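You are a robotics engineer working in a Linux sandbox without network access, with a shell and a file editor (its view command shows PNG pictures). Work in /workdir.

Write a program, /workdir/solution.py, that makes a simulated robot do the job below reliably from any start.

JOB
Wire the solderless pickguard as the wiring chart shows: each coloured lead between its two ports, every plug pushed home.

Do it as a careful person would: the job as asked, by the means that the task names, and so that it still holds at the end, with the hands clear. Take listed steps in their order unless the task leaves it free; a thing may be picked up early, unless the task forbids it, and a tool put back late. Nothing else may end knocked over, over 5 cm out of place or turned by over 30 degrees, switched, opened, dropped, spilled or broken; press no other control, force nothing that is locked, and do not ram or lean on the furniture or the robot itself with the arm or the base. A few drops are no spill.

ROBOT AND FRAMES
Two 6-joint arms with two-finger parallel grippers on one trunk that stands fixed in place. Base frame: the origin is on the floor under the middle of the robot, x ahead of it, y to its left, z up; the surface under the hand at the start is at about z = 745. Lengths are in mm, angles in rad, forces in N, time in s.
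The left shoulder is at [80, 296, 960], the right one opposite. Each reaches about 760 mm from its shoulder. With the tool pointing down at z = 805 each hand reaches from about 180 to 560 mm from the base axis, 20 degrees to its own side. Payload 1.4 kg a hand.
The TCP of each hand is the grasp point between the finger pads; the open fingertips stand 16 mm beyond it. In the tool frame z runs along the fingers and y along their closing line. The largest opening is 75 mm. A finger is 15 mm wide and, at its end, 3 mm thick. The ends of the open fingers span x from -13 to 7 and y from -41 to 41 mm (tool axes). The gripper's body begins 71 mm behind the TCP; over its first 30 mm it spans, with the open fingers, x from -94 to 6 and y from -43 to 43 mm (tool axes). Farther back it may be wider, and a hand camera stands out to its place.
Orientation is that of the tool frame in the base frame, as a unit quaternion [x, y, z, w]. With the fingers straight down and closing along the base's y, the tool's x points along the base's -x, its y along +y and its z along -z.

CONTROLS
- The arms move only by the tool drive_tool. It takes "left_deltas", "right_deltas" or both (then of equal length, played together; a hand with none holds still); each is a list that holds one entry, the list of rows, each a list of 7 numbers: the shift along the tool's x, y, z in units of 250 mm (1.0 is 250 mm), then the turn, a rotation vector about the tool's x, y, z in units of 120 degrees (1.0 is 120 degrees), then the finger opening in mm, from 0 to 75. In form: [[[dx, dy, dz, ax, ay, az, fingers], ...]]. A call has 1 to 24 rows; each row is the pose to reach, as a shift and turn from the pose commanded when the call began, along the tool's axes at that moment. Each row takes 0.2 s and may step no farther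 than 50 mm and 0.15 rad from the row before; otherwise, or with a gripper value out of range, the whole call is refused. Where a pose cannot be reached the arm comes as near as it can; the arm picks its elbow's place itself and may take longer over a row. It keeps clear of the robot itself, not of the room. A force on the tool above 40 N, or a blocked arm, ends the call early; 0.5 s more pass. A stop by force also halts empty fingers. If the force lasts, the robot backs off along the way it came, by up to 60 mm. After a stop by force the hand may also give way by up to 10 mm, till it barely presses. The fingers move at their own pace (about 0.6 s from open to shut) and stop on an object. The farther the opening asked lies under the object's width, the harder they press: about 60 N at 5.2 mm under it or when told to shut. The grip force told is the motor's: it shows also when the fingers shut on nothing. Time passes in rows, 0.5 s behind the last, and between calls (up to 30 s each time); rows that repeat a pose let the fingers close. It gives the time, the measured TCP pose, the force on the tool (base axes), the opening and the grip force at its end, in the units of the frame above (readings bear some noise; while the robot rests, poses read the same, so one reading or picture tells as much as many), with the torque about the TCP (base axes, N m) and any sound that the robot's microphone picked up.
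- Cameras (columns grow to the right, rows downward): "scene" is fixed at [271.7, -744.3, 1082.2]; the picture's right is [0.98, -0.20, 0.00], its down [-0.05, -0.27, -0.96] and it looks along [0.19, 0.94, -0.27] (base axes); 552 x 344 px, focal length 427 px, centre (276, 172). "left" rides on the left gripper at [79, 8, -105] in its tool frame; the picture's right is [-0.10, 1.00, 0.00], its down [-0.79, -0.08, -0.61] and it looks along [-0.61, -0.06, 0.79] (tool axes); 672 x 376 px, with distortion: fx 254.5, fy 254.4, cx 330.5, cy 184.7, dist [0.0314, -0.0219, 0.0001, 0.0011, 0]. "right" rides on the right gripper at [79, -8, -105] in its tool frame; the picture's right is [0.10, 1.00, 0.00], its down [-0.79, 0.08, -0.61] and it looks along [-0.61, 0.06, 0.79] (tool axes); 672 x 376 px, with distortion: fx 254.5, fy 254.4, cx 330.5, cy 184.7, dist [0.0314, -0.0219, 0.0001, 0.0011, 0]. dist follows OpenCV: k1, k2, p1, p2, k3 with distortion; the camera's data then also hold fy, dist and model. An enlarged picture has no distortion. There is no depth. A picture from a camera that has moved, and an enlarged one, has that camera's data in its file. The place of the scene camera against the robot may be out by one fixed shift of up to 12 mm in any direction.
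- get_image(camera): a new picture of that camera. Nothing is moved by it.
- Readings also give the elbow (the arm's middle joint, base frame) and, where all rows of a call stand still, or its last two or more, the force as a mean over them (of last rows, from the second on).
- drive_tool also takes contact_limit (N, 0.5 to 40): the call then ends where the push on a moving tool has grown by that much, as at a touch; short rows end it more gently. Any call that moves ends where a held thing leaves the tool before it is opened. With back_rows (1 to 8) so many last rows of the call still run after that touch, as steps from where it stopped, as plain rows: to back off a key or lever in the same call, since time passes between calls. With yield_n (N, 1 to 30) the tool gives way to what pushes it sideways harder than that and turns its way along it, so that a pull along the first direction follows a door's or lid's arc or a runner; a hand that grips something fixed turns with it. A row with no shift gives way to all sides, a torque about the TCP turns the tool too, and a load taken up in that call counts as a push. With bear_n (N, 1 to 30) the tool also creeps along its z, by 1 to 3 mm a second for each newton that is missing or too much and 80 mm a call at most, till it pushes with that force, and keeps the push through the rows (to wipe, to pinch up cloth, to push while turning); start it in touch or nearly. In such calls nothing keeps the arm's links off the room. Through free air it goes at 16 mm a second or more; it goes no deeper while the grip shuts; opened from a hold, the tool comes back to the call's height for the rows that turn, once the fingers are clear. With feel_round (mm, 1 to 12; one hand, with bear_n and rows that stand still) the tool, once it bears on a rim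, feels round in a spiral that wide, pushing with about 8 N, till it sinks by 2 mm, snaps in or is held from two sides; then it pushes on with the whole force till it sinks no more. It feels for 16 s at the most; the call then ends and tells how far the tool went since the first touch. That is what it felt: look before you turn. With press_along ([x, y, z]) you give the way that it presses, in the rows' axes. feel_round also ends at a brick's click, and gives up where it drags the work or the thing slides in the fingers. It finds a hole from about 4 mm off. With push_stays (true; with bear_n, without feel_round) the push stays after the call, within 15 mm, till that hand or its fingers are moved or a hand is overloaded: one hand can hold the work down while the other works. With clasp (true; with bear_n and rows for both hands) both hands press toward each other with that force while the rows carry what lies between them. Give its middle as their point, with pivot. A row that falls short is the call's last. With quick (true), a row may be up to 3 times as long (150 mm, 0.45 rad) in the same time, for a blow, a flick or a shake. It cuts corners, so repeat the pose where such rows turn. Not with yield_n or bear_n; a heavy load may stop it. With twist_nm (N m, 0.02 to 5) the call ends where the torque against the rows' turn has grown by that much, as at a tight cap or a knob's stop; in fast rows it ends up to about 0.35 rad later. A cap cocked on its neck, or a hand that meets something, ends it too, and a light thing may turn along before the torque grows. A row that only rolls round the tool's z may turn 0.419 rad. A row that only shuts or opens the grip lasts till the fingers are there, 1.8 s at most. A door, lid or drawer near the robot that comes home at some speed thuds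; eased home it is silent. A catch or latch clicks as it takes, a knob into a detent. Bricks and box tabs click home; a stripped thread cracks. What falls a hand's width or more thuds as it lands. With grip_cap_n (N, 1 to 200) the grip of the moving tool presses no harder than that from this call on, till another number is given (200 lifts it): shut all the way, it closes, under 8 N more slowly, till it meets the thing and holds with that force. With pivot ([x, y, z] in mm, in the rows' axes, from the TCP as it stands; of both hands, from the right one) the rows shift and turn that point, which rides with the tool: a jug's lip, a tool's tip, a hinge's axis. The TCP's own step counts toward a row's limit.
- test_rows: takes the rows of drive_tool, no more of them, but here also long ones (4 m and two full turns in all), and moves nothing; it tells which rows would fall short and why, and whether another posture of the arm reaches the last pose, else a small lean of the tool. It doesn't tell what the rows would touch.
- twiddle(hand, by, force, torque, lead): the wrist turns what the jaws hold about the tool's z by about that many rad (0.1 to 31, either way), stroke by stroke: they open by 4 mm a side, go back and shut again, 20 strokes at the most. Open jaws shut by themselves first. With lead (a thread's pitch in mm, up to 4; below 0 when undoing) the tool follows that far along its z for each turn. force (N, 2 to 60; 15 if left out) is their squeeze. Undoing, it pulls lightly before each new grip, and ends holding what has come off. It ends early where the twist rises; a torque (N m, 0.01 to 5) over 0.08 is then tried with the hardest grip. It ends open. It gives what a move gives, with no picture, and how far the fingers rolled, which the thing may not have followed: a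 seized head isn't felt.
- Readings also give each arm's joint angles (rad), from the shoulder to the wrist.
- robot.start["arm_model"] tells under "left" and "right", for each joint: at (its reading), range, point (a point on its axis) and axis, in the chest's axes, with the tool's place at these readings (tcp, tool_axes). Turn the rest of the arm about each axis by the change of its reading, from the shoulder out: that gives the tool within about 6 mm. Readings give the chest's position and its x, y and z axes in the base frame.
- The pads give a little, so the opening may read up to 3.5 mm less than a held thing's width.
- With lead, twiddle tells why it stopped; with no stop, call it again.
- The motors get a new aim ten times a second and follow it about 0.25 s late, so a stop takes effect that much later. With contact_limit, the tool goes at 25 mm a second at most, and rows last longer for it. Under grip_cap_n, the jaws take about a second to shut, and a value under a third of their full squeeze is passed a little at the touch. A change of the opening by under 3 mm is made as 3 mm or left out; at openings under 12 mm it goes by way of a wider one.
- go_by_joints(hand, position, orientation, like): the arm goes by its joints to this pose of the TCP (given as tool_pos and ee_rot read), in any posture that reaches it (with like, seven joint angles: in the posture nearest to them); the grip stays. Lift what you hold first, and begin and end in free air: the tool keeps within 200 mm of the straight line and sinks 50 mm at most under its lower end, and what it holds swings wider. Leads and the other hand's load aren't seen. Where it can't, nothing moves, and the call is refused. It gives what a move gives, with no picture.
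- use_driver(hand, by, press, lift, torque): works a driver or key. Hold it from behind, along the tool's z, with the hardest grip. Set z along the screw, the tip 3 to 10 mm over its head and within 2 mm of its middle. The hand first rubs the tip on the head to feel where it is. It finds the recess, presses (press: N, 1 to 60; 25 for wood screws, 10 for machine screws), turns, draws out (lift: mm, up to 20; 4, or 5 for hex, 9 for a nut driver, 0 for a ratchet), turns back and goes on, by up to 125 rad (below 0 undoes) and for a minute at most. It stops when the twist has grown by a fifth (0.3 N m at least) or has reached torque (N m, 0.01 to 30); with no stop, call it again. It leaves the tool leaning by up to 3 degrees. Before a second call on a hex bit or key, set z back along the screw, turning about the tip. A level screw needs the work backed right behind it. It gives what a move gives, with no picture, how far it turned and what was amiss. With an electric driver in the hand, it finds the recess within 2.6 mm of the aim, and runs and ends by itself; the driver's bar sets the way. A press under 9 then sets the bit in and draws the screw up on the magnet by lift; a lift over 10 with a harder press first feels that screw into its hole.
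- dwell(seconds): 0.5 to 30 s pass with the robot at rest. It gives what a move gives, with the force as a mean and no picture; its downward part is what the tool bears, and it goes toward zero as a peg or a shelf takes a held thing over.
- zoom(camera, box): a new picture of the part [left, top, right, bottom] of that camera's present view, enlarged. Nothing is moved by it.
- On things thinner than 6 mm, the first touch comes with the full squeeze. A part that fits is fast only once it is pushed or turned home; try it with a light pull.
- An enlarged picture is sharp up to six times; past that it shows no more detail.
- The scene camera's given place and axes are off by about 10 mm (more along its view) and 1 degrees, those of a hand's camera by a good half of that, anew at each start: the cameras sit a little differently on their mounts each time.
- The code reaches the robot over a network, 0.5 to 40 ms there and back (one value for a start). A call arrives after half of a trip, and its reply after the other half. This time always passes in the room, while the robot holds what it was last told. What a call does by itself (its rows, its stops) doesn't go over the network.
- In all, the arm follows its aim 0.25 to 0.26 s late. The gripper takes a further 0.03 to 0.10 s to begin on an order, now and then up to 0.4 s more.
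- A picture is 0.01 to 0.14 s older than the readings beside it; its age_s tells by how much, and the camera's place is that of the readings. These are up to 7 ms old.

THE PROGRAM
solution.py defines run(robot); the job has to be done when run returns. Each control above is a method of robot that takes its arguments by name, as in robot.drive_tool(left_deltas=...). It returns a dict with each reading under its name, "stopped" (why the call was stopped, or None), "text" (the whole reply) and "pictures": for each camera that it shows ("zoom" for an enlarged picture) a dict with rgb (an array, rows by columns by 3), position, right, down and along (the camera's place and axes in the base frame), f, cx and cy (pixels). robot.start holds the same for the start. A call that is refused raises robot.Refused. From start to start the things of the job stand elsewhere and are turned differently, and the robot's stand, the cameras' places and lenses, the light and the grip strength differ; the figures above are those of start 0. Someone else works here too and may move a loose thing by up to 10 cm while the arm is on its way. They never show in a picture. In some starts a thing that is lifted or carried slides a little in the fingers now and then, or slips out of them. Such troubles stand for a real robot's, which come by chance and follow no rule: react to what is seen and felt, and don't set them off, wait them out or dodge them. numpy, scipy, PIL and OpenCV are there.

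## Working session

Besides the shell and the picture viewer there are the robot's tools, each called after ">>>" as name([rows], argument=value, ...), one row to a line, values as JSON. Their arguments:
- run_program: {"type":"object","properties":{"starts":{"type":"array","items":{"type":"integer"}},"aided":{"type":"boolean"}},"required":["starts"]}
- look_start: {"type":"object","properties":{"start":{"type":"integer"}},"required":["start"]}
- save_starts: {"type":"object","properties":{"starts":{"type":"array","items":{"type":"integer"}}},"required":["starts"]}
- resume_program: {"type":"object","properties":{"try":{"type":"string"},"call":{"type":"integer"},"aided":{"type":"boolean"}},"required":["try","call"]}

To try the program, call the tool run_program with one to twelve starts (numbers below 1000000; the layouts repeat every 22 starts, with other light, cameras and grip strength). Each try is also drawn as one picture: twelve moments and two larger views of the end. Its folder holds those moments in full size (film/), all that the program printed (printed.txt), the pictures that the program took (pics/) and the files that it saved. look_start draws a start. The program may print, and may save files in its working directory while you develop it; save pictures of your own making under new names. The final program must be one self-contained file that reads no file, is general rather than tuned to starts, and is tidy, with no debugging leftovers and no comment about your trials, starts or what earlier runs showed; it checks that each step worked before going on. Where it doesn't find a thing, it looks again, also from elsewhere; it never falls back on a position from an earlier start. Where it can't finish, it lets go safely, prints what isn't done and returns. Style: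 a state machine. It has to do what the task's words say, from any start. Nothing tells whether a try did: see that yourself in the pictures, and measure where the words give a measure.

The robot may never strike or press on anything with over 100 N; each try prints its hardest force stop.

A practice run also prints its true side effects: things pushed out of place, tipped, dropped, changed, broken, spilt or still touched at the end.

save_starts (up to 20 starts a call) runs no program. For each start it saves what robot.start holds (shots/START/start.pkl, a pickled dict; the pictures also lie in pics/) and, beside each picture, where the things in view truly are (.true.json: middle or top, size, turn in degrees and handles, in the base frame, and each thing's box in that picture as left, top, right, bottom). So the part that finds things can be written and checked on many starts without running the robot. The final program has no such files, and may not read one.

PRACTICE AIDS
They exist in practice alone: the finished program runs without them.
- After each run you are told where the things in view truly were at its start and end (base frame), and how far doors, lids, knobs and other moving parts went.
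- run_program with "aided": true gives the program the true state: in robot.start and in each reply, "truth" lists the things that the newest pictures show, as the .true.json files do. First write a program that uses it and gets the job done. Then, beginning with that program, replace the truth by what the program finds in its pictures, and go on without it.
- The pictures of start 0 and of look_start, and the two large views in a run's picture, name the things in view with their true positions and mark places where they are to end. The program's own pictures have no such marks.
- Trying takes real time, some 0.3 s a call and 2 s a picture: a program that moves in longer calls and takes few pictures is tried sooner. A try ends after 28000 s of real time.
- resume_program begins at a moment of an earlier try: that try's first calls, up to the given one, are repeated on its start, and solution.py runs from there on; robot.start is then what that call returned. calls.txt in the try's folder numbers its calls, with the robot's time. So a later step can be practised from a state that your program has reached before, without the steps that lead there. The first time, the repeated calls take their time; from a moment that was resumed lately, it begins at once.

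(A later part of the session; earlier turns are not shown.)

```bash
cd /workdir/dev; cat skills.py pair.py
```

```text
from bench import *

# ---------------------------------------------------------------------------
# Moving one plug from hole to hole
# ---------------------------------------------------------------------------

OPEN = 24.0
TRAVEL = 140.0
PADS = np.array([0.5, 0.0, 10.5])
NOSE_VIEW = (2, 0, 20)
HOVER = 3.5
TRIALS = ((0.4, 0), (0.4, 0), (0.4, 0), (1.3, 0), (-0.6, 0), (0.4, 0.7), (0.4, -0.7), (2.0, 0), (-1.5, 0))


def grasp_pose(place, lean, height=0.0):
    """The tool frame that holds an upright plug standing at a place."""
    return pointing(place + (10.5 + height) * UP, lean) @ shift(*-PADS)


def holds_plug(hand):
    return 9.0 < hand.width < 12.2


def raised(pose):
    """A pose lifted to the height for travel; the hand leans more, as its wrist needs that."""
    rise = max(0, TRAVEL - pose[2, 3])
    return shift(0, 0, rise) @ pose @ turn("y", -min(12, rise / 6))


def resting_pose(hand):
    return hand.bench.base @ pointing((290, 330 * hand.side, 990), 20)


def resting(hand):
    return np.linalg.norm((hand.pose - resting_pose(hand))[:3, 3]) < 40


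def rest(hand):
    """Take an empty hand up and out of the other's way."""
    if not resting(hand):
        hand.go([raised(hand.pose), resting_pose(hand)], pace=40)


def travel(hand, goal, opening=None):
    """Take the empty hand up, across and down to a pose."""
    rest(hand.other)
    start = hand.pose
    if np.linalg.norm(goal[:2, 3] - start[:2, 3]) > 12:
        hand.go([raised(start), raised(goal)], opening, pace=35)
        hand.fix()
    hand.go([goal], opening)


def sight_standing(hand, plug):
    """The frame of a plug in its hole, from the last enlarged picture; None if it is not there."""
    camera, fits = hand.pose @ hand.mount, []
    loose = plug.hole in RACK_HOLES
    for yaw in (0, -18, 18) if loose else (0,):
        prior = inv(plug.frame_in(plug.hole) @ turn("z", yaw)) @ camera
        information = doubt(inv(prior), (1.2, 1.2, 0.4) if loose else 0.5, (4, 4, 10) if loose else 2)
        fits.append(Fit([hand.close], standing_plug, prior, information, (14, 10, 6, 4, 3, 2, 2)))
    best = max(fits, key=lambda fit: fit.good)
    hand.bench.note('standing', hand, fit=best, plug=plug, frame=camera @ inv(best.camera))  # DEV
    return camera @ inv(best.camera) if best.share > 0.36 and best.count > 50 else None


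def fit_held(shot, prior, mm, degrees):
    """Fit a plug that can shift in the pads by `mm` (across and along the line of sight) and turn by `degrees`."""
    nose = apply(inv(prior), -NOSE * UP)
    across = unit(np.cross(prior[1, :3], nose))
    pivot = frame(np.c_[across, np.cross(unit(nose), across), unit(nose)], nose)
    return Fit([shot], held_plug, prior, doubt(pivot, (mm[0], 0.3, mm[1]), (0.3, degrees, 0.3)), (10, 7, 5, 3, 2, 2))


def sight_held(hand):
    """Fit the held plug to the last enlarged picture. How far it is from the camera hardly shows, and is kept."""
    shot, prior = hand.mask(hand.close, 0), inv(hand.hold) @ hand.mount
    fit = fit_held(shot, prior, (1.0, 0.01), 0.7)
    if fit.share < 0.42:
        across = unit(np.cross(prior[:3, 3], (0, 1, 0)))
        starts = [shift(*(across * mm + 10 * UP)) @ turn("y", degrees) @ shift(*(-10 * UP)) @ prior
                  for mm in np.arange(-7, 7.1, 0.7) for degrees in range(-30, 31, 6)]
        starts.sort(key=lambda start: -Trace(shot, held_plug(start[:3, 3])[::2], start).match(0, 4)[0])
        slipped = max((fit_held(shot, start, (2.0, 1.5), 5) for start in starts[:4]), key=lambda fit: fit.good)
        hand.bench.note('slid?', hand, was=fit.good, now=slipped.good, sh=slipped.share)  # DEV
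        if slipped.share > 0.42 and slipped.good > 1.4 * fit.good:
            fit = slipped
    hand.bench.note('held', hand, fit=fit, frame=hand.mount @ inv(fit.camera))  # DEV
    hand.hold = hand.mount @ inv(fit.camera)


def squared(hold):
    """A plug's frame in the tool's frame as the flat pads leave it."""
    up = unit(hold[:3, 2] * (1, 0, 1))
    side = np.array([0, np.sign(hold[1, 1]), 0])
    return frame(np.c_[np.cross(side, up), side, up], hold[:3, 3] * (1, 0, 1))


def inspect(hand, plug, lean):
    """Look at a plug from close above its hole, if need be from two places. Gives its frame, or None if it is gone."""
    place = HOLES[plug.hole]
    for back, height in ((0, 20), (7, 34)):
        travel(hand, grasp_pose(place - (back, 0, 0), lean, height), OPEN)
        hand.fix(apply(inv(hand.pose), place + 9 * UP))
        standing = sight_standing(hand, plug)
        if standing is not None:
            return standing
    print(f"the {plug.colour} plug is not in {plug.hole}")
    plug.hole = None
    return None


def pick(hand, plug, lean):
    """Grip a plug and draw it out of its hole. Tells whether it stood there."""
    standing = inspect(hand, plug, lean)
    if standing is None:
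        return False
    goal = grasp_pose(standing[:3, 3], lean)
    for _ in range(5):
        hand.creep(goal)
        hand.fix()
        if (np.abs(goal[:3, 3] - hand.pose[:3, 3]) < (1.4, 2.0, 1.0)).all():
            break
    hand.grip(0)
    if not holds_plug(hand):
        raise Trouble(f"the fingers did not close on the {plug.colour} plug")
    hand.hold = squared(inv(hand.pose) @ frame(plug.frame_in(plug.hole)[:3, :3], standing[:3, 3]))
    hand.plug, hand.square, hand.bench.sounds = plug, plug.facing > 0, ""
    for rise in (17, 6, 6) if plug.hole in PORTS else (11,):
        hand.rise(rise, pace=3)
        if "pop" in hand.bench.sounds:
            break
    plug.hole = None
    hand.fix(NOSE_VIEW)
    sight_held(hand)
    return True


def carry_path(bench, start, goal):
    """Places for a held plug on its way, with its nose clear of all that stands there."""
    n = int(np.linalg.norm((goal - start)[:2]) / 8) + 2
    places = np.linspace(start, goal, n)
    need = bench.clear_height(places) + NOSE + 8
    apart = np.linalg.norm(places[:, None, :2] - places[:, :2], axis=2)
    places[:, 2] = np.maximum(places[:, 2], (need - 1.0 * apart).max(1))
    return [*places, goal]


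def carry(hand, hole, detour=None):
    """Bring the held plug over a hole, by way of another place if one is given and in reach."""
    goal = hand.plug.frame_in(hole, NOSE + 10)
    pose_for = lambda place: frame(goal[:3, :3], place) @ inv(hand.hold)
    stops = [(hand.pose @ hand.hold)[:3, 3], goal[:3, 3]]
    if detour is not None and hand.room(pose_for(detour)) > 0:
        stops.insert(1, detour)
    hand.go([pose_for(place) for leg in zip(stops, stops[1:]) for place in carry_path(hand.bench, *leg)], pace=12)
    hand.fix()


def nose_from(hand, hole):
    """Where the tip of the held plug's nose is, from the mouth of a hole."""
    return apply(hand.pose @ hand.hold, -NOSE * UP) - HOLES[hole]


def push_in(hand, hole, offset):
    """Line the nose up with a port and push. Tells whether the plug snapped home."""
    over = lambda: shift(*offset, 0) @ hand.plug.frame_in(hole, NOSE + HOVER) @ inv(hand.hold)
    for _ in range(4):
        hand.creep(over())
        hand.fix(NOSE_VIEW)
        sight_held(hand)
        hand.bench.note('line', hand, miss=nose_from(hand, hole), F=hand.force)  # DEV
        if np.abs(nose_from(hand, hole) - (*offset, HOVER)).max() < 2.5:
            break
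    while hand.creeps < 3:
        hand.creep(over())
        hand.bench.note('line', hand, miss=nose_from(hand, hole))  # DEV
    free, depth, hand.bench.sounds = hand.force[2], 14, ""
    snapped = lambda: "snap" in hand.bench.sounds
    hand.creep(over(), HOVER + depth)
    while not snapped() and hand.force[2] - free < 25 and depth < 33:
        hand.rise(-3, pace=1.5)
        depth += 3
    hand.bench.note('push', hand, depth=depth, force=hand.force[2] - free, snapped=snapped())  # DEV
    hand.rise(depth - (NOSE + 2 if snapped() else 4), pace=4)
    return snapped()


def insert(hand, hole):
    """Push the held plug home in a port."""
    for offset in TRIALS:
        snapped = push_in(hand, hole, offset)
        hand.fix(NOSE_VIEW, keep=False)
        sight_held(hand)
        hand.bench.note('sunk', hand, nose=nose_from(hand, hole), F=hand.force)  # DEV
        if snapped:
            hand.plug.hole = hole
            return
        height = nose_from(hand, hole)[2]
        if abs(height) < 3:
            sight = unit(apply(hand.hold, -NOSE * UP) - hand.mount[:3, 3])
            hand.hold = shift(*(sight * -height / (hand.pose[2, :3] @ sight) * 0.5)) @ hand.hold
        hand.rise(12, pace=4)
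    colour = hand.plug.colour
    let_go(hand)
    raise Trouble(f"the {colour} plug does not go into {hole}")


def let_go(hand):
    hand.grip(OPEN)
    hand.plug = None


def withdraw(hand):
    """Open the hand, draw it back along its fingers and take it out of the way."""
    let_go(hand)
    if not resting(hand):
        hand.go([hand.pose @ shift(0, 0, -40)], pace=10)
        rest(hand)


def seat(hand, hole, detour=None):
    """Put the held plug into a port and take the hand off it."""
    carry(hand, hole, detour)
    insert(hand, hole)
    let_go(hand)
    hand.rise(26, pace=8)
from skills import *

# ---------------------------------------------------------------------------
# Taking both plugs of a lead, one in each hand
# ---------------------------------------------------------------------------

BEND = 21.0
APART = 104.0


def upright_hold(lean):
    """A plug's frame in the tool's frame, with its cord leading away from the camera."""
    return inv(grasp_pose(np.zeros(3), lean))


def hanging_from(held):
    """The frame of the plug that hangs from a held one. Its top turns to where the cord leaves."""
    bend, out = np.arccos(-held[2, 0]), unit(held[:3, 0] * (1, 1, 0))
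    boot = apply(held, BOOT) + 2 * BEND * np.sin(bend / 2) * out - (CORD - 2 * BEND * (1 - np.cos(bend / 2))) * UP
    R = np.c_[UP, np.cross(out, UP), out]
    return frame(R, boot - R @ BOOT)


def lift_clear(hand, centre=None):
    """Raise the held plug, in an arc about the other end of its cord if that is known, till that end hangs free."""
    start = hand.pose
    boot = apply(start @ hand.hold, BOOT)
    if boot[2] > 250:
        return
    if centre is None:
        steps = [max(0, 200 - boot[2]) * k / 5 * UP for k in range(1, 6)]
    else:
        out = unit((boot - centre) * (1, 1, 0))
        steps = [centre + radius * (np.cos(a * DEGREE) * out + np.sin(a * DEGREE) * UP) - boot
                 for a, radius in ((15, 141), (30, 138), (45, 136), (62, 135), (70, 175))]
    poses = [shift(*step) @ start @ turn("y", -3 * k) for k, step in enumerate(steps)]
    hand.go(poses, pace=12)
    hand.go([shift(0, 0, 70) @ poses[-1] @ turn("y", -15)], pace=20)


def present(holder):
    """Hold the lead high, so that the top of the hanging plug faces the other hand."""
    s = holder.side
    pose = pointing((0, 0, 0), 78) @ turn("z", -78 * s * np.sign(holder.hold[0, 0]))
    back = -(pose @ holder.hold)[:3, 0]
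    heading = 58 * s - np.degrees(np.arctan2(back[1], back[0]))
    holder.go_base([shift(460, 150 * s, 1320) @ turn("z", heading) @ pose], pace=25)


def hanging_plug(eye):
    """The edges that show of a plug with the first piece of its cord."""
    side = unit(np.cross((1, 0, 0), eye - BOOT))
    cord = [Edges.line(BOOT + (3, 0, 0), BOOT + (13, 0, 0), s * side, ANY, 0.6, radius=1.1) for s in (-1, 1)]
    return Edges.join([free_plug(eye), *cord])


def sight_hanging(hand, expected, reach, turns=(0,)):
    """The frame, in the tool's frame, of a hanging plug within `reach` mm of where it is expected; or None."""
    middle = apply(expected, (0, 0, 7))
    depth = apply(inv(hand.mount), middle)[2]
    shot = hand.shot(middle, np.clip(0.72 * depth / (reach + 14), 2, 5.5))
    pixel, starts = shot.f / depth, []
    for degrees in turns:
        for scale in (0.88, 1.0, 1.13) if reach > 15 else (1.0,):
            camera = inv(expected @ shift(*BOOT) @ turn("x", degrees) @ shift(*-BOOT)) @ hand.mount
            camera = camera @ shift(*(apply(inv(camera), (0, 0, 7)) * (1 - scale)))
            trace = Trace(shot, hanging_plug(camera[:3, 3])[::2], camera)
            if len(trace) > 20:
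                score, pixels = trace.match(reach * pixel, round(0.9 * pixel))
                starts.append((score, slid(camera, shot, pixels, depth * scale)))
    fits = []
    for _, start in sorted(starts, key=lambda item: -item[0])[:4]:
        information = doubt(inv(start) @ shift(0, 0, 7), 12, (15, 6, 6))
        fits.append(Fit([shot], hanging_plug, start, information, (10, 8, 6, 4, 3, 2, 2)))
    best = max(fits, key=lambda fit: fit.good, default=None)
    if best is not None:  # DEV
        hand.bench.note('hanging', hand, fit=best, frame=hand.mount @ inv(best.camera), expected=expected)  # DEV
    return hand.mount @ inv(best.camera) if best is not None and best.share > 0.45 else None


def catch(hand, plug, hanging, lean):
    """Grip the plug that hangs at about the given frame, from its top."""
    wanted = upright_hold(lean)
    hand.go([hanging @ inv(wanted) @ shift(0, 0, -70)], 50, pace=40)
    seen = sight_hanging(hand, inv(hand.pose) @ hanging, 32, range(-60, 61, 20))
    for attempt in range(7):
        if seen is None:
            raise Trouble(f"the {plug.colour} plug is not seen hanging from its cord")
        miss = apply(seen, 10.5 * UP) - PADS
        if (np.abs(miss) < (2.0, 3.0, 1.3)).all():
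            break
        hanging = hand.pose @ seen
        if attempt < 2:
            hand.go([hanging @ inv(wanted) @ shift(0, 0, -30 * (attempt == 0))], 36, pace=12)
        else:
            hand.creep(hand.pose @ shift(*miss))
        seen = sight_hanging(hand, inv(hand.pose) @ hanging, 10)
    hand.grip(0)
    if seen is None or not holds_plug(hand):
        raise Trouble(f"the fingers did not close on the hanging {plug.colour} plug")
    hand.plug, hand.hold, hand.square, plug.facing = plug, squared(seen), True, 1
    hand.close = hand.shot(NOSE_VIEW, 5.5)
    sight_held(hand)


def part_hands(holder, catcher):
    """Take the hands from one above the other to side by side."""
    s, base = holder.side, holder.bench.base
    go_together({holder: [base @ pointing((460, 135 * s, 1220), 65, -25 * s) @ turn("z", 10 * s)],
                 catcher: [base @ pointing((460, 40 * s, 1160), 85, 40 * s)]})


def bring_down(first, hole):
    """Take both plugs down to the board: the first hand's over the hole, the other's beside it."""
    second = first.other
    for height, above, tilt in ((75, 5, 12), (24, 26, 0)):
        places = {first: HOLES[hole] + height * UP, second: HOLES[hole] + (0, APART * second.side, height + above)}
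        tilts = {first: tilt, second: 32 - tilt / 2}
        go_together({hand: [shift(*places[hand]) @ turn("x", -tilts[hand] * hand.side) @ inv(hand.hold)] for hand in places})
        if tilt:
            second.fix()
        first.fix()


def lay_down(hand):
    """Let go of a plug from just above the board."""
    place = (hand.pose @ hand.hold)[:3, 3]
    place[2] = hand.bench.clear_height([place], 30)[0] + NOSE + 10
    hand.go([grasp_pose(place, 25)], pace=15)
    withdraw(hand)
```

```bash
cd /workdir/dev; cat plan.py machine.py devlog.py; cd ../tmp; cat s.sh mo.py rp.py
```

```text
import heapq
from functools import lru_cache
from pair import *

# ---------------------------------------------------------------------------
# Planning. Where a hand cannot reach a port, it puts its plug into a free one
# for the time being, and the plugs are then moved on one at a time.
# ---------------------------------------------------------------------------

LEANS, CATCH_LEAN = (12, 16, 20, 24, 28, 32), 24


def least_lean(hand, place):
    """The least lean with which a hand works at a place; None if it is out of reach."""
    for lean in LEANS:
        if all(hand.room(shift(5, 0, 0) @ grasp_pose(place, lean, height)) > 0.1 for height in (30, 0)):
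            return lean
    return None


def spans(a, b):
    """Whether a cord is long enough for plugs in these two ports."""
    return np.linalg.norm(HOLES[a] - HOLES[b]) < CORD - 30


def middle_of(colour):
    return sum(HOLES[port] for port in CHART[colour]) / 2


def outward(colour):
    """The side of the board, along its y, on which the slack of a lead is laid."""
    return 1 if middle_of(colour)[1] > 0 else -1


class Planner:
    def __init__(self, bench):
        self.hands, self.to_base = bench.hands, inv(bench.base)
        self.lean = {(hand, port): least_lean(hand, HOLES[port]) for hand in self.hands for port in PORTS}

    def leftward(self, place):
        return apply(self.to_base, place)[1]

    def nearest_hand(self, place):
        """The hand that best reaches a place, after the lean it needs."""
        options = [(least_lean(hand, place) or 99, hand) for hand in self.hands]
        lean, hand = min(options, key=lambda option: (option[0], -option[1].side * self.leftward(place)))
        if lean not in LEANS:
            raise Trouble("a plug is out of reach")
        return lean, hand

    @lru_cache(None)
    def mover(self, a, b):
        """The lean and the hand that take a plug from one port to another; None if neither hand can."""
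        options = [(max(self.lean[hand, a], self.lean[hand, b]), hand) for hand in self.hands
                   if self.lean[hand, a] and self.lean[hand, b]]
        side = self.leftward((HOLES[a] + HOLES[b]) / 2)
        return min(options, key=lambda option: (option[0], -option[1].side * side), default=None)

    @lru_cache(None)
    def walks(self, goal, taken):
        """For each pair of ports that a lead's plugs may stand in: the cost of going on to the goal, and the next pair."""
        best, queue = {}, [(0.0, goal, goal), (0.0, goal[::-1], goal)]
        free = [port for port in PORTS if port not in taken]
        while queue:
            cost, pair, after = heapq.heappop(queue)
            if pair in best:
                continue
            best[pair] = cost, after
            for k in (0, 1):
                moved, fixed = pair[k], pair[1 - k]
                for port in free:
                    before = (fixed, port) if k else (port, fixed)
                    if before not in best and port not in pair and spans(port, fixed) and self.mover(port, moved):
                        crosses = (PORTS[port][1] > PORTS[fixed][1]) != (PORTS[moved][1] > PORTS[fixed][1])
                        step = 1 + 0.6 * crosses + self.mover(port, moved)[0] / 100
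                        heapq.heappush(queue, (cost + step, before, pair))
        return best

    def first_ports(self, colour, taken):
        """The ports that the left and the right hand best put a lead's plugs into first; None if there are none."""
        options = []
        for pair, (cost, _) in self.walks(CHART[colour], taken).items():
            leans = [self.lean[hand, port] for hand, port in zip(self.hands, pair)]
            if all(lean and lean <= CATCH_LEAN for lean in leans):
                crosses = PORTS[pair[0]][1] < PORTS[pair[1]][1]
                options.append((cost + 0.6 * crosses + sum(leans) / 100, pair))
        return min(options, default=(0, None))[1]

    def order(self):
        """Each side of the board from the outside in, so that no slack lies on a free port; the farther side first."""
        last, *others = sorted(CHART, key=lambda colour: abs(middle_of(colour)[1]))
        farther = 1 if self.leftward(np.zeros(3)) > 0 else -1
        return [*sorted(others[::-1], key=lambda colour: outward(colour) != farther), last]


def doubtful(planner, plugs, side):
    """Those plugs on one side of the board that do not show in their ports from above."""
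    place = np.array([-75, 40 if side > 0 else -90, 170])
    hand = planner.nearest_hand(place * (1, 1, 0.3))[1]
    travel(hand, pointing(place, 15), 75)
    hand.fix()
    for plug in plugs:
        if (HOLES[plug.hole][1] + 30) * side > 0:
            hand.close = hand.shot(apply(inv(hand.pose), HOLES[plug.hole] + 9 * UP), 5.5)
            if sight_standing(hand, plug) is None:
                yield plug
from collections import Counter
from enum import Enum
from plan import *

# ---------------------------------------------------------------------------
# The state machine
# ---------------------------------------------------------------------------

State = Enum("State", "CALIBRATE LOCATE SURVEY CHOOSE TAKE FETCH LIFT CATCH LOWER SEAT WALK CHECK RECOVER DONE")
MAX_SETBACKS = 6
LOOKOUTS = ((320, 125, 975), (390, 105, 1000), (260, 105, 1000), (330, 230, 1000))


class Job:
    """Each state is the method of its name, and returns the next state."""

    def __init__(self, robot):
        self.robot, self.bench = robot, Bench()
        self.hands = self.bench.hands = [Hand(robot, name, self.bench) for name in ("left", "right")]
        self.planner, self.setbacks = None, Counter()
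        self.colour, self.targets, self.first, self.pivot = None, {}, None, None

    def run(self):
        state = State.CALIBRATE
        while state is not State.DONE:
            self.bench.note('state', job=self, state=state)  # DEV
            try:
                state = getattr(self, state.name.lower())()
            except (Trouble, self.robot.Refused) as trouble:
                print(f"{state.name}: {trouble}")
                self.bench.note('trouble', job=self, trouble=trouble)  # DEV
                self.setbacks[self.colour] += 1
                state = State.RECOVER if self.setbacks[self.colour] < MAX_SETBACKS + 3 else State.DONE
        left = [colour for colour in CHART if not self.wired(colour)]
        print(f"Not wired: {', '.join(left)}." if left else "All leads are wired.")

    @property
    def lead(self):
        return [plug for plug in self.bench.plugs if plug.colour == self.colour]

    @property
    def holders(self):
        return [hand for hand in self.hands if hand.plug]

    def wired(self, colour):
        return {plug.hole for plug in self.bench.plugs if plug.colour == colour} == set(CHART[colour])

    def taken_ports(self):
        return frozenset(plug.hole for plug in self.bench.plugs if plug.colour != self.colour and plug.hole in PORTS)

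    def lean_for(self, hand):
        return self.planner.lean[hand, self.targets[hand]]

    def calibrate(self):
        """Find how each camera sits on its gripper."""
        waiting = self.hands
        for lean in (20, 45, 5):
            go_together({hand: [self.bench.base @ pointing((290, 330 * hand.side, 990), lean)] for hand in waiting}, pace=40)
            waiting = [hand for hand in waiting if not hand.calibrate()]
            if not waiting:
                break
        return State.LOCATE

    def locate(self):
        """Find the board."""
        for x, y, z in LOOKOUTS:
            go_together({hand: [self.bench.base @ pointing((x, y * hand.side, z), 5)] for hand in self.hands}, pace=40)
            fits = {hand: find_board(hand.mask(hand.shot(), 3), self.bench) for hand in self.hands}
            poses = {hand: fit.camera @ inv(hand.mount) for hand, fit in fits.items() if fit}
            boards = [hand.read @ inv(pose) for hand, pose in poses.items()]
            if boards:
                board = blend(boards[0], boards[-1], 0.5)
                self.bench.base = inv(shift(*board[:3, 3]) @ turn("z", np.arctan2(board[1, 0], board[0, 0]) / DEGREE))
                for hand, pose in poses.items():
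                    self.bench.note('board', hand, fit=fits[hand])  # DEV
                    hand.learn(pose)
                return State.SURVEY
        raise Trouble("the pickguard is not seen")

    def survey(self):
        """Find which lead lies where in the racks."""
        for x, y in ((-45, 190), (-90, 150), (-20, 230)):
            go_together({hand: [pointing((x, y * hand.side, 220), 5)] for hand in self.hands}, pace=40)
            for hand in self.hands:
                hand.fix()
            colours = read_racks(self.hands)
            if colours:
                self.bench.plugs = [Plug(colour, 1 if x < 0 else -1, f"rack {x:+d} {y:+d}")
                                    for colour, y in zip(colours, RACK_ROWS) for x in RACK_ENDS]
                self.planner = Planner(self.bench)
                return State.CHOOSE
        raise Trouble("the leads are not seen")

    def choose(self):
        """Choose the next lead, and the port for each hand."""
        todo = [colour for colour in self.planner.order() if not self.wired(colour) and self.setbacks[colour] < MAX_SETBACKS]
        self.colour = todo[0] if todo else None
        if not todo:
            return State.CHECK
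        if all(plug.hole in PORTS for plug in self.lead):
            return State.WALK
        ports = self.planner.first_ports(self.colour, self.taken_ports())
        if ports is None:
            raise Trouble(f"the ports of the {self.colour} lead are out of reach")
        self.targets = dict(zip(self.hands, ports))
        return State.TAKE

    def take(self):
        """Draw one plug of the lead out of its hole."""
        plug = min(self.lead, key=lambda plug: (plug.hole is None, plug.facing < 0))
        if plug.hole is None:
            return State.FETCH
        place = HOLES[plug.hole]
        self.pivot = place * (-0.9, 1, 1) + BOOT[2] * UP if plug.hole in RACK_HOLES else None
        lean, hand = self.planner.nearest_hand(place)
        return State.LIFT if pick(hand, plug, max(lean, self.lean_for(hand))) else State.TAKE

    def fetch(self):
        raise Trouble(f"the {self.colour} lead is loose")

    def lift(self):
        """Lift the held plug till the other one hangs from it."""
        holder, pivot, self.pivot = self.holders[0], self.pivot, None
        lift_clear(holder, pivot)
        self.bench.partner(holder.plug).hole = None
        return State.CATCH

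    def catch(self):
        """Grip the hanging plug with the free hand. A plug that is held the wrong way round is then let hang in its turn."""
        holder = self.holders[0]
        catcher = holder.other
        present(holder)
        hanging = shift(0, 0, 5) @ hanging_from(holder.pose @ holder.hold)
        catch(catcher, self.bench.partner(holder.plug), hanging, self.lean_for(catcher))
        part_hands(holder, catcher)
        if holder.square:
            return State.LOWER
        holder.go_base([pointing((450, 135 * holder.side, 1110), 50, -15 * holder.side)])
        withdraw(holder)
        return State.CATCH

    def lower(self):
        """Bring both plugs down. The slack will lie on the side of the hand that goes second."""
        final = set(self.targets.values()) == set(CHART[self.colour])
        self.first = next(hand for hand in self.hands if (hand.side == outward(self.colour)) != final)
        bring_down(self.first, self.targets[self.first])
        return State.SEAT

    def seat(self):
        """Push one held plug home."""
        hand = self.first if self.first.plug else self.first.other
        if not hand.other.plug:
            rest(hand.other)
            hand.fix()
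        seat(hand, self.targets[hand], self.detour(hand) if hand is self.first and not hand.other.plug else None)
        return State.SEAT if self.holders else State.CHOOSE

    def detour(self, hand):
        """The place by which the last plug of a lead goes, to lay the slack outward."""
        fixed = self.bench.partner(hand.plug).hole
        if {fixed, self.targets[hand]} == set(CHART[self.colour]):
            return HOLES[fixed] + (0, (APART - 4) * outward(self.colour), 50)
        return None

    def walk(self):
        """Draw out a plug that stands in a port for the time being, to move it on."""
        ports = tuple(plug.hole for plug in self.lead)
        walks = self.planner.walks(CHART[self.colour], self.taken_ports())
        if ports not in walks:
            raise Trouble(f"the ports of the {self.colour} lead are taken")
        plug, goal = next((plug, goal) for plug, goal in zip(self.lead, walks[ports][1]) if plug.hole != goal)
        lean, self.first = self.planner.mover(plug.hole, goal)
        self.targets[self.first] = goal
        return State.SEAT if pick(self.first, plug, lean) else State.CHOOSE

    def check(self):
        """Look whether every plug still stands in its port, closely where that is in doubt, and clear the hands."""
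        seated = [plug for plug in self.bench.plugs if plug.hole in PORTS]
        for plug in [plug for side in (1, -1) for plug in doubtful(self.planner, seated, side)]:
            lean, hand = self.planner.nearest_hand(HOLES[plug.hole])
            inspect(hand, plug, lean)
        for hand in self.hands:
            rest(hand)
        return State.DONE if all(plug.hole for plug in seated) else State.CHOOSE

    def recover(self):
        """Find out what the hands still hold, and go on from there."""
        if self.setbacks[None] >= MAX_SETBACKS:
            return State.DONE
        if self.planner is None:
            return State.LOCATE
        for hand in self.hands:
            hand.grip(hand.opening)
            if not (hand.plug and holds_plug(hand)):
                withdraw(hand)
        if self.setbacks[self.colour] >= MAX_SETBACKS:
            for hand in self.holders:
                lay_down(hand)
        if len(self.holders) != 1:
            return State.LOWER if self.holders else State.CHOOSE
        self.first = self.holders[0]
        self.first.plug.hole = None
        return State.SEAT if self.bench.partner(self.first.plug).hole in PORTS else State.LIFT


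def run(robot):
    Job(robot).run()
"""development logging"""
import machine
from machine import *
import pickle,time,traceback
np.set_printoptions(precision=2,suppress=True,linewidth=220)
class Spy:
    def __init__(s,robot): s.r=robot; s.start=robot.start; s.Refused=robot.Refused; s.n=0; s.z=-1; s.last=robot.start
    def __getattr__(s,k):
        f=getattr(s.r,k)
        def g(**kw):
            r=f(**kw); s.n+=1; s.lastany=r; s.last=r if 't' in r else s.last
            if k=='zoom': s.z+=1; r['pictures']['zoom']['index']=s.z
            return r
        return g
def snapshot(job):
    hs=[{k:(job.bench.plugs.index(v) if k=='plug' and v else v) for k,v in vars(h).items() if k not in('robot','bench','wide','close')} for h in job.hands]
    return dict(hands=hs,base=job.bench.base,plugs=[dict(vars(p)) for p in job.bench.plugs],pivot=job.pivot,colour=job.colour,targets={h.name:t for h,t in job.targets.items()},first=job.first and job.first.name,setbacks=job.setbacks.copy(),lean=job.planner and {(h.name,p):l for (h,p),l in job.planner.lean.items()})
def restore(job,s):
    b=job.bench; b.base=s['base']; b.plugs=[]
    for d in s['plugs']: p=Plug(d['colour'],d['facing']); vars(p).update(d); b.plugs.append(p)
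    N={h.name:h for h in job.hands}
    for h,d in zip(job.hands,s['hands']):
        vars(h).update(d); h.plug=None if d['plug'] is None else b.plugs[d['plug']]
    job.pivot,job.colour,job.setbacks=s['pivot'],s['colour'],s['setbacks']; job.targets={N[k]:v for k,v in s['targets'].items()}; job.first=N.get(s['first'])
    if s['lean']: job.planner=Planner(b); job.planner.lean={(N[h],p):l for (h,p),l in s['lean'].items()}
class Log:
    def __init__(s,spy,hook=None): s.spy=spy; s.ev=[]; s.f=open('notes.txt','w'); s.hook=hook; s.snaps={}; s.t0=time.time(); s.say('start',time.strftime('%H:%M:%S')); s.c0=time.process_time()
    def say(s,*a): print(f"{s.spy.n} t{s.spy.last['t']}",*a,file=s.f,flush=True)
    def __call__(s,kind,hand=None,**k):
        if kind in('state','trouble'):
            job=k['job']; s.snaps[s.spy.n]=pickle.dumps((snapshot(job),k['state'].name if kind=='state' else 'RECOVER'))
            if kind=='state': s.say('=====',k['state'].name,job.colour,list(job.targets.values()),'real %.0f cpu %.0f'%(time.time()-s.t0,time.process_time()-s.c0))
            else: s.say('!!!!! TROUBLE',k['trouble'])
            if s.hook: s.hook(kind,job,k.get('state'))
            return
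        e=dict(kind=kind,n=s.spy.n); fit=k.pop('fit',None); plug=k.pop('plug',None)
        if hand is not None: e.update(hand=hand.name,mount=hand.mount,width=hand.width,read=hand.read,joints=hand.joints,pose=hand.pose,plugs=[(p.colour,p.facing,p.hole) for p in hand.bench.plugs])
        if fit is not None: e.update(camera=fit.camera,share=fit.share,count=fit.count,pics=[t.shot.picture.get('index') for t in getattr(fit,'traces',[])])
        if plug is not None: e['plug']=(plug.colour,plug.facing,plug.hole)
        h=hand.name[0] if hand else ''
        if kind=='drive':
            ex=[l for l in k['reply']['text'].split('\n') if not l.startswith(('left_','right_','chest','t:','left joints','right joints','stops so far'))]
            if ex or k['reply']['stopped']: s.say(h,'drive',ex,k['reply']['stopped'],'F',hand.force,'w',hand.width)
            return
        e.update(k); s.ev.append(e)
        if kind=='fix':
            T=fit.camera@inv(hand.mount); P=k['prior']@inv(hand.mount)
            s.say(h,'  fix',T[:3,3],'jump',T[:3,3]-P[:3,3],'%.1f deg share %.2f'%(angle(T,P),fit.share),fit.count,e['pics'],'w',hand.width)
        elif 'frame' in k:
            F=k['frame']; s.say(h,'   ',kind,e.get('plug',''),F[:3,3],'up',np.degrees(F[:3,2][:2]),'yaw %.0f'%np.degrees(np.arctan2(F[1,0],F[0,0])),'share %.2f'%fit.share,fit.count,e['pics'])
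        elif fit is not None: s.say(h,kind,fit.camera[:3,3],'share %.2f'%fit.share,fit.count,e['pics'])
        else: s.say(h,'    ',kind,*[f'{a}={np.round(b,2) if isinstance(b,(float,np.ndarray)) else b}' for a,b in k.items() if a!='camera'])
    def save(s): pickle.dump(s.ev,open('log.pkl','wb')); pickle.dump(s.snaps,open('snaps.pkl','wb'))
def launch(robot,hook=None,resume=None,body=None,state=None):
    """resume=(run folder prefix, call number as in notes.txt)"""
    import glob
    spy=Spy(robot); first=None
    if resume:
        snap,first=pickle.loads(pickle.load(open(glob.glob(f'/workdir/runs/{resume[0]}*')[0]+'/snaps.pkl','rb'))[resume[1]])
        spy.start=dict(pickle.load(open('/workdir/shots/0/start.pkl','rb'))); spy.n=resume[1]; spy.last=robot.start if 't' in robot.start else {'t':0}
    job=Job(spy); log=job.bench.note=Log(spy,hook)
    if resume: restore(job,snap); first=State[state or first]; job.calibrate=lambda: first
    try:
        if body: body(job)
        else: job.run()
    except StopIteration: pass
    finally: log.say('END real %.0f cpu %.0f'%(time.time()-log.t0,time.process_time()-log.c0)); log.save()
    return job
def overview(job,y=0,x=-60,z=150,hand=None):
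    hand=hand or job.hands[int(job.planner.leftward((x,y,0))<0)]
    travel(hand,pointing((x,y,z),20),75); s=hand.shot((20,0,90),2); job.bench.note('OVERVIEW',hand,pics=[s.picture['index']])
def scene(job,p,zoom=3):
    c=job.robot.start['pictures']['scene']; bench=job.bench
    d=apply(inv(bench.base),p)-c['position'];u=c['cx']+c['f']*d@c['right']/(d@c['along']);v=c['cy']+c['f']*d@c['down']/(d@c['along']);w,h=276/zoom,172/zoom
    u=np.clip(u,w,552-w);v=np.clip(v,h,344-h)
    r=job.robot.zoom(camera='scene',box=[int(u-w),int(v-h),int(u+w),int(v+h)]); bench.note.say('SCENE',r['pictures']['zoom']['index']); return r
# s.sh run_start from to : notes between call numbers
awk -v a=$2 -v b=$3 '$1>=a && $1<=b' /workdir/runs/$1/notes.txt | grep -v "drive \[.stops so far[^,]*,[^,]*\] None" | cut -c1-${4:-190}
# mo.py cols scale overlay(0/1) run:idx[,idx..] ...   crop centre option via env CROP=x0,y0,x1,y1
import os
from rp import *
cols=int(sys.argv[1]); sc=float(sys.argv[2]); ov=int(sys.argv[3]); ims=[]
crop=[int(v) for v in os.environ.get('CROP','0,0,672,378').split(',')]
for a in sys.argv[4:]:
    r,ii=a.split(':'); R=Run(r if '_' in r else os.environ.get('RUN','024')+'_start'+r)
    for i in map(int,ii.split(',')):
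        s=R.shot(i); k=sc*672/s.width; im=cv2.resize(s.rgb[:,:,::-1],(int(672*sc),int(378*sc)),interpolation=cv2.INTER_CUBIC if k>1 else cv2.INTER_AREA)
        g=float(os.environ.get('GAMMA',1)); im=(255*(im/255.)**g).astype(np.uint8)
        for e in R.ev if ov else []:
            if i in e.get('pics',[]) and 'camera' in e:
                fn={'held':held_plug,'standing':standing_plug,'hanging':hanging_plug,'loose':hanging_plug}.get(e['kind'])
                if e['kind'] in('fix','lost') and ov>1:
                    b=Bench(); b.plugs=[Plug(*p) for p in e['plugs']]; fn=b.edges
                if fn:
                    t=Trace(s,fn(e['camera'][:3,3]),e['camera'])
                    for p in t.pixels[::2]: cv2.circle(im,tuple((p*k+(k-1)/2).round().astype(int)),1,(0,255,0) if e['kind'] in('fix','lost') else (255,0,255),-1)
        x0,y0,x1,y1=[int(v*sc) for v in crop]; im=im[y0:y1,x0:x1].copy()
        cv2.putText(im,f'{r[-7:]}:{i}',(5,18),0,.55,(0,255,255),2); ims.append(im)
while len(ims)%cols: ims.append(ims[0]*0)
cv2.imwrite('/workdir/tmp/m.png',np.vstack([np.hstack(ims[k:k+cols]) for k in range(0,len(ims),cols)]))
# replay helpers
import sys,glob,pickle,time; sys.path.insert(0,'/workdir/dev')
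from devlog import *
from dbg import load
def skip(d):
    n=int(open(d+'/notes.txt').readline().split()[0]); return int(n>0 and 'zoom' in open(d+'/calls.txt').read().split('\n')[n-1])
class Run:
    def __init__(s,r):
        s.dir=(glob.glob(f'/workdir/runs/{r}')+glob.glob(f'/workdir/runs/{r}*'))[0]; s.fs=sorted(glob.glob(s.dir+'/pics/*_zoom.png'),key=lambda f:int(f.split('/')[-1].split('_')[0]))
        s.ev=pickle.load(open(s.dir+'/log.pkl','rb'))
        s.fs=s.fs[skip(s.dir):]
    def shot(s,i):
        sh=load(s.fs[i]); sh.picture={'index':i}; return sh
class FakeHand:
    mask=Hand.mask
    def __init__(s,e,shot):
        s.mount,s.width,s.name,s.read,s._s=e['mount'],e['width'],e['hand'],e['read'],shot; s.bench=Bench(); s.bench.note=s.note; s.close=shot
    def note(s,kind,hand=None,**k): s.noted=k
    def shot(s,*a): return s._s
```

```bash
cd /workdir/tmp; cat oor.py; python oor.py 2>&1 | cut -c1-230 | head -70; ls ../runs | tail -15
```

```text
from rp import *
import re
for st in sys.argv[2:]:
    R=Run(f'{sys.argv[1]}_start{st}'); L=[l for l in open(R.dir+'/notes.txt') if 'out of reach' in l or '=====' in l]; print('###',st); k=0; state=''
    for l in L:
        if '=====' in l: state=' '.join(l.split()[3:]).split(' real')[0]; k=0; continue
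        k+=1
        if k>3: continue
        n=int(l.split()[0]); h=re.search('(left|right) hand out',l).group(1); e=next((e for e in R.ev if e['n']>=n and e.get('hand')==h),None)
        print(n,h,state,re.search(r'\(row[^\]]*',l).group(0)[:75],'|',e and (e['n'],e['read'][:3,3].round().tolist(),e['joints'].round(2).tolist()))
023_start19
023_start4
023_start6
024_start0
024_start1
024_start13
024_start14
024_start15
024_start17
024_start19
024_start3
024_start4
024_start5
024_start6
024_start7
```

```bash
cd /workdir/tmp; grep -n "=====\|!!!!!" ../runs/024_start1/notes.txt | cut -c1-170 | head -70
```

```text
2:0 t0.0 ===== CALIBRATE None [] real 0 cpu 0
5:3 t1.7 ===== LOCATE None [] real 6 cpu 0
8:6 t3.6 ===== SURVEY None [] real 13 cpu 1
12:9 t5.3 ===== CHOOSE None [] real 20 cpu 2
13:9 t5.3 ===== TAKE black ['TREBLE IN', 'JACK 9V'] real 20 cpu 2
21:21 t16.2 ===== LIFT black ['TREBLE IN', 'JACK 9V'] real 50 cpu 2
22:23 t22.1 ===== CATCH black ['TREBLE IN', 'JACK 9V'] real 68 cpu 3
27:33 t38.9 ===== LOWER black ['TREBLE IN', 'JACK 9V'] real 123 cpu 4
31:38 t43.7 ===== SEAT black ['TREBLE IN', 'JACK 9V'] real 145 cpu 4
52:62 t72.7 ===== SEAT black ['TREBLE IN', 'JACK 9V'] real 226 cpu 5
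211:283 t282.6 !!!!! TROUBLE the black plug does not go into TREBLE IN
213:284 t282.6 ===== RECOVER black ['TREBLE IN', 'JACK 9V'] real 849 cpu 17
214:290 t291.6 ===== CHOOSE black ['TREBLE IN', 'JACK 9V'] real 857 cpu 17
215:290 t291.6 ===== TAKE black ['TREBLE IN', 'JACK 9V'] real 857 cpu 17
223:302 t302.4 ===== LIFT black ['TREBLE IN', 'JACK 9V'] real 875 cpu 18
224:304 t307.3 ===== CATCH black ['TREBLE IN', 'JACK 9V'] real 882 cpu 18
227:309 t318.7 !!!!! TROUBLE the black plug is not seen hanging from its cord
229:310 t318.7 ===== RECOVER black ['TREBLE IN', 'JACK 9V'] real 900 cpu 19
231:315 t326.0 ===== LIFT black ['TREBLE IN', 'JACK 9V'] real 912 cpu 19
232:315 t326.0 ===== CATCH black ['TREBLE IN', 'JACK 9V'] real 912 cpu 19
234:318 t327.9 !!!!! TROUBLE the black plug is not seen hanging from its cord
236:319 t327.9 ===== RECOVER black ['TREBLE IN', 'JACK 9V'] real 918 cpu 19
240:325 t333.8 ===== LIFT black ['TREBLE IN', 'JACK 9V'] real 924 cpu 19
241:325 t333.8 ===== CATCH black ['TREBLE IN', 'JACK 9V'] real 924 cpu 19
243:328 t335.4 !!!!! TROUBLE the black plug is not seen hanging from its cord
245:329 t335.4 ===== RECOVER black ['TREBLE IN', 'JACK 9V'] real 927 cpu 19
249:335 t341.3 ===== LIFT black ['TREBLE IN', 'JACK 9V'] real 933 cpu 19
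250:335 t341.3 ===== CATCH black ['TREBLE IN', 'JACK 9V'] real 933 cpu 19
252:338 t343.2 !!!!! TROUBLE the black plug is not seen hanging from its cord
254:339 t343.2 ===== RECOVER black ['TREBLE IN', 'JACK 9V'] real 937 cpu 19
258:345 t349.0 ===== LIFT black ['TREBLE IN', 'JACK 9V'] real 944 cpu 19
259:345 t349.0 ===== CATCH black ['TREBLE IN', 'JACK 9V'] real 944 cpu 19
261:348 t350.9 !!!!! TROUBLE the black plug is not seen hanging from its cord
263:349 t350.9 ===== RECOVER black ['TREBLE IN', 'JACK 9V'] real 949 cpu 19
268:356 t360.9 !!!!! TROUBLE the right hand was stopped: stopped in row 17 (right hand): the force on the tool passed its limit at 40 N (the readings are from after the s
```

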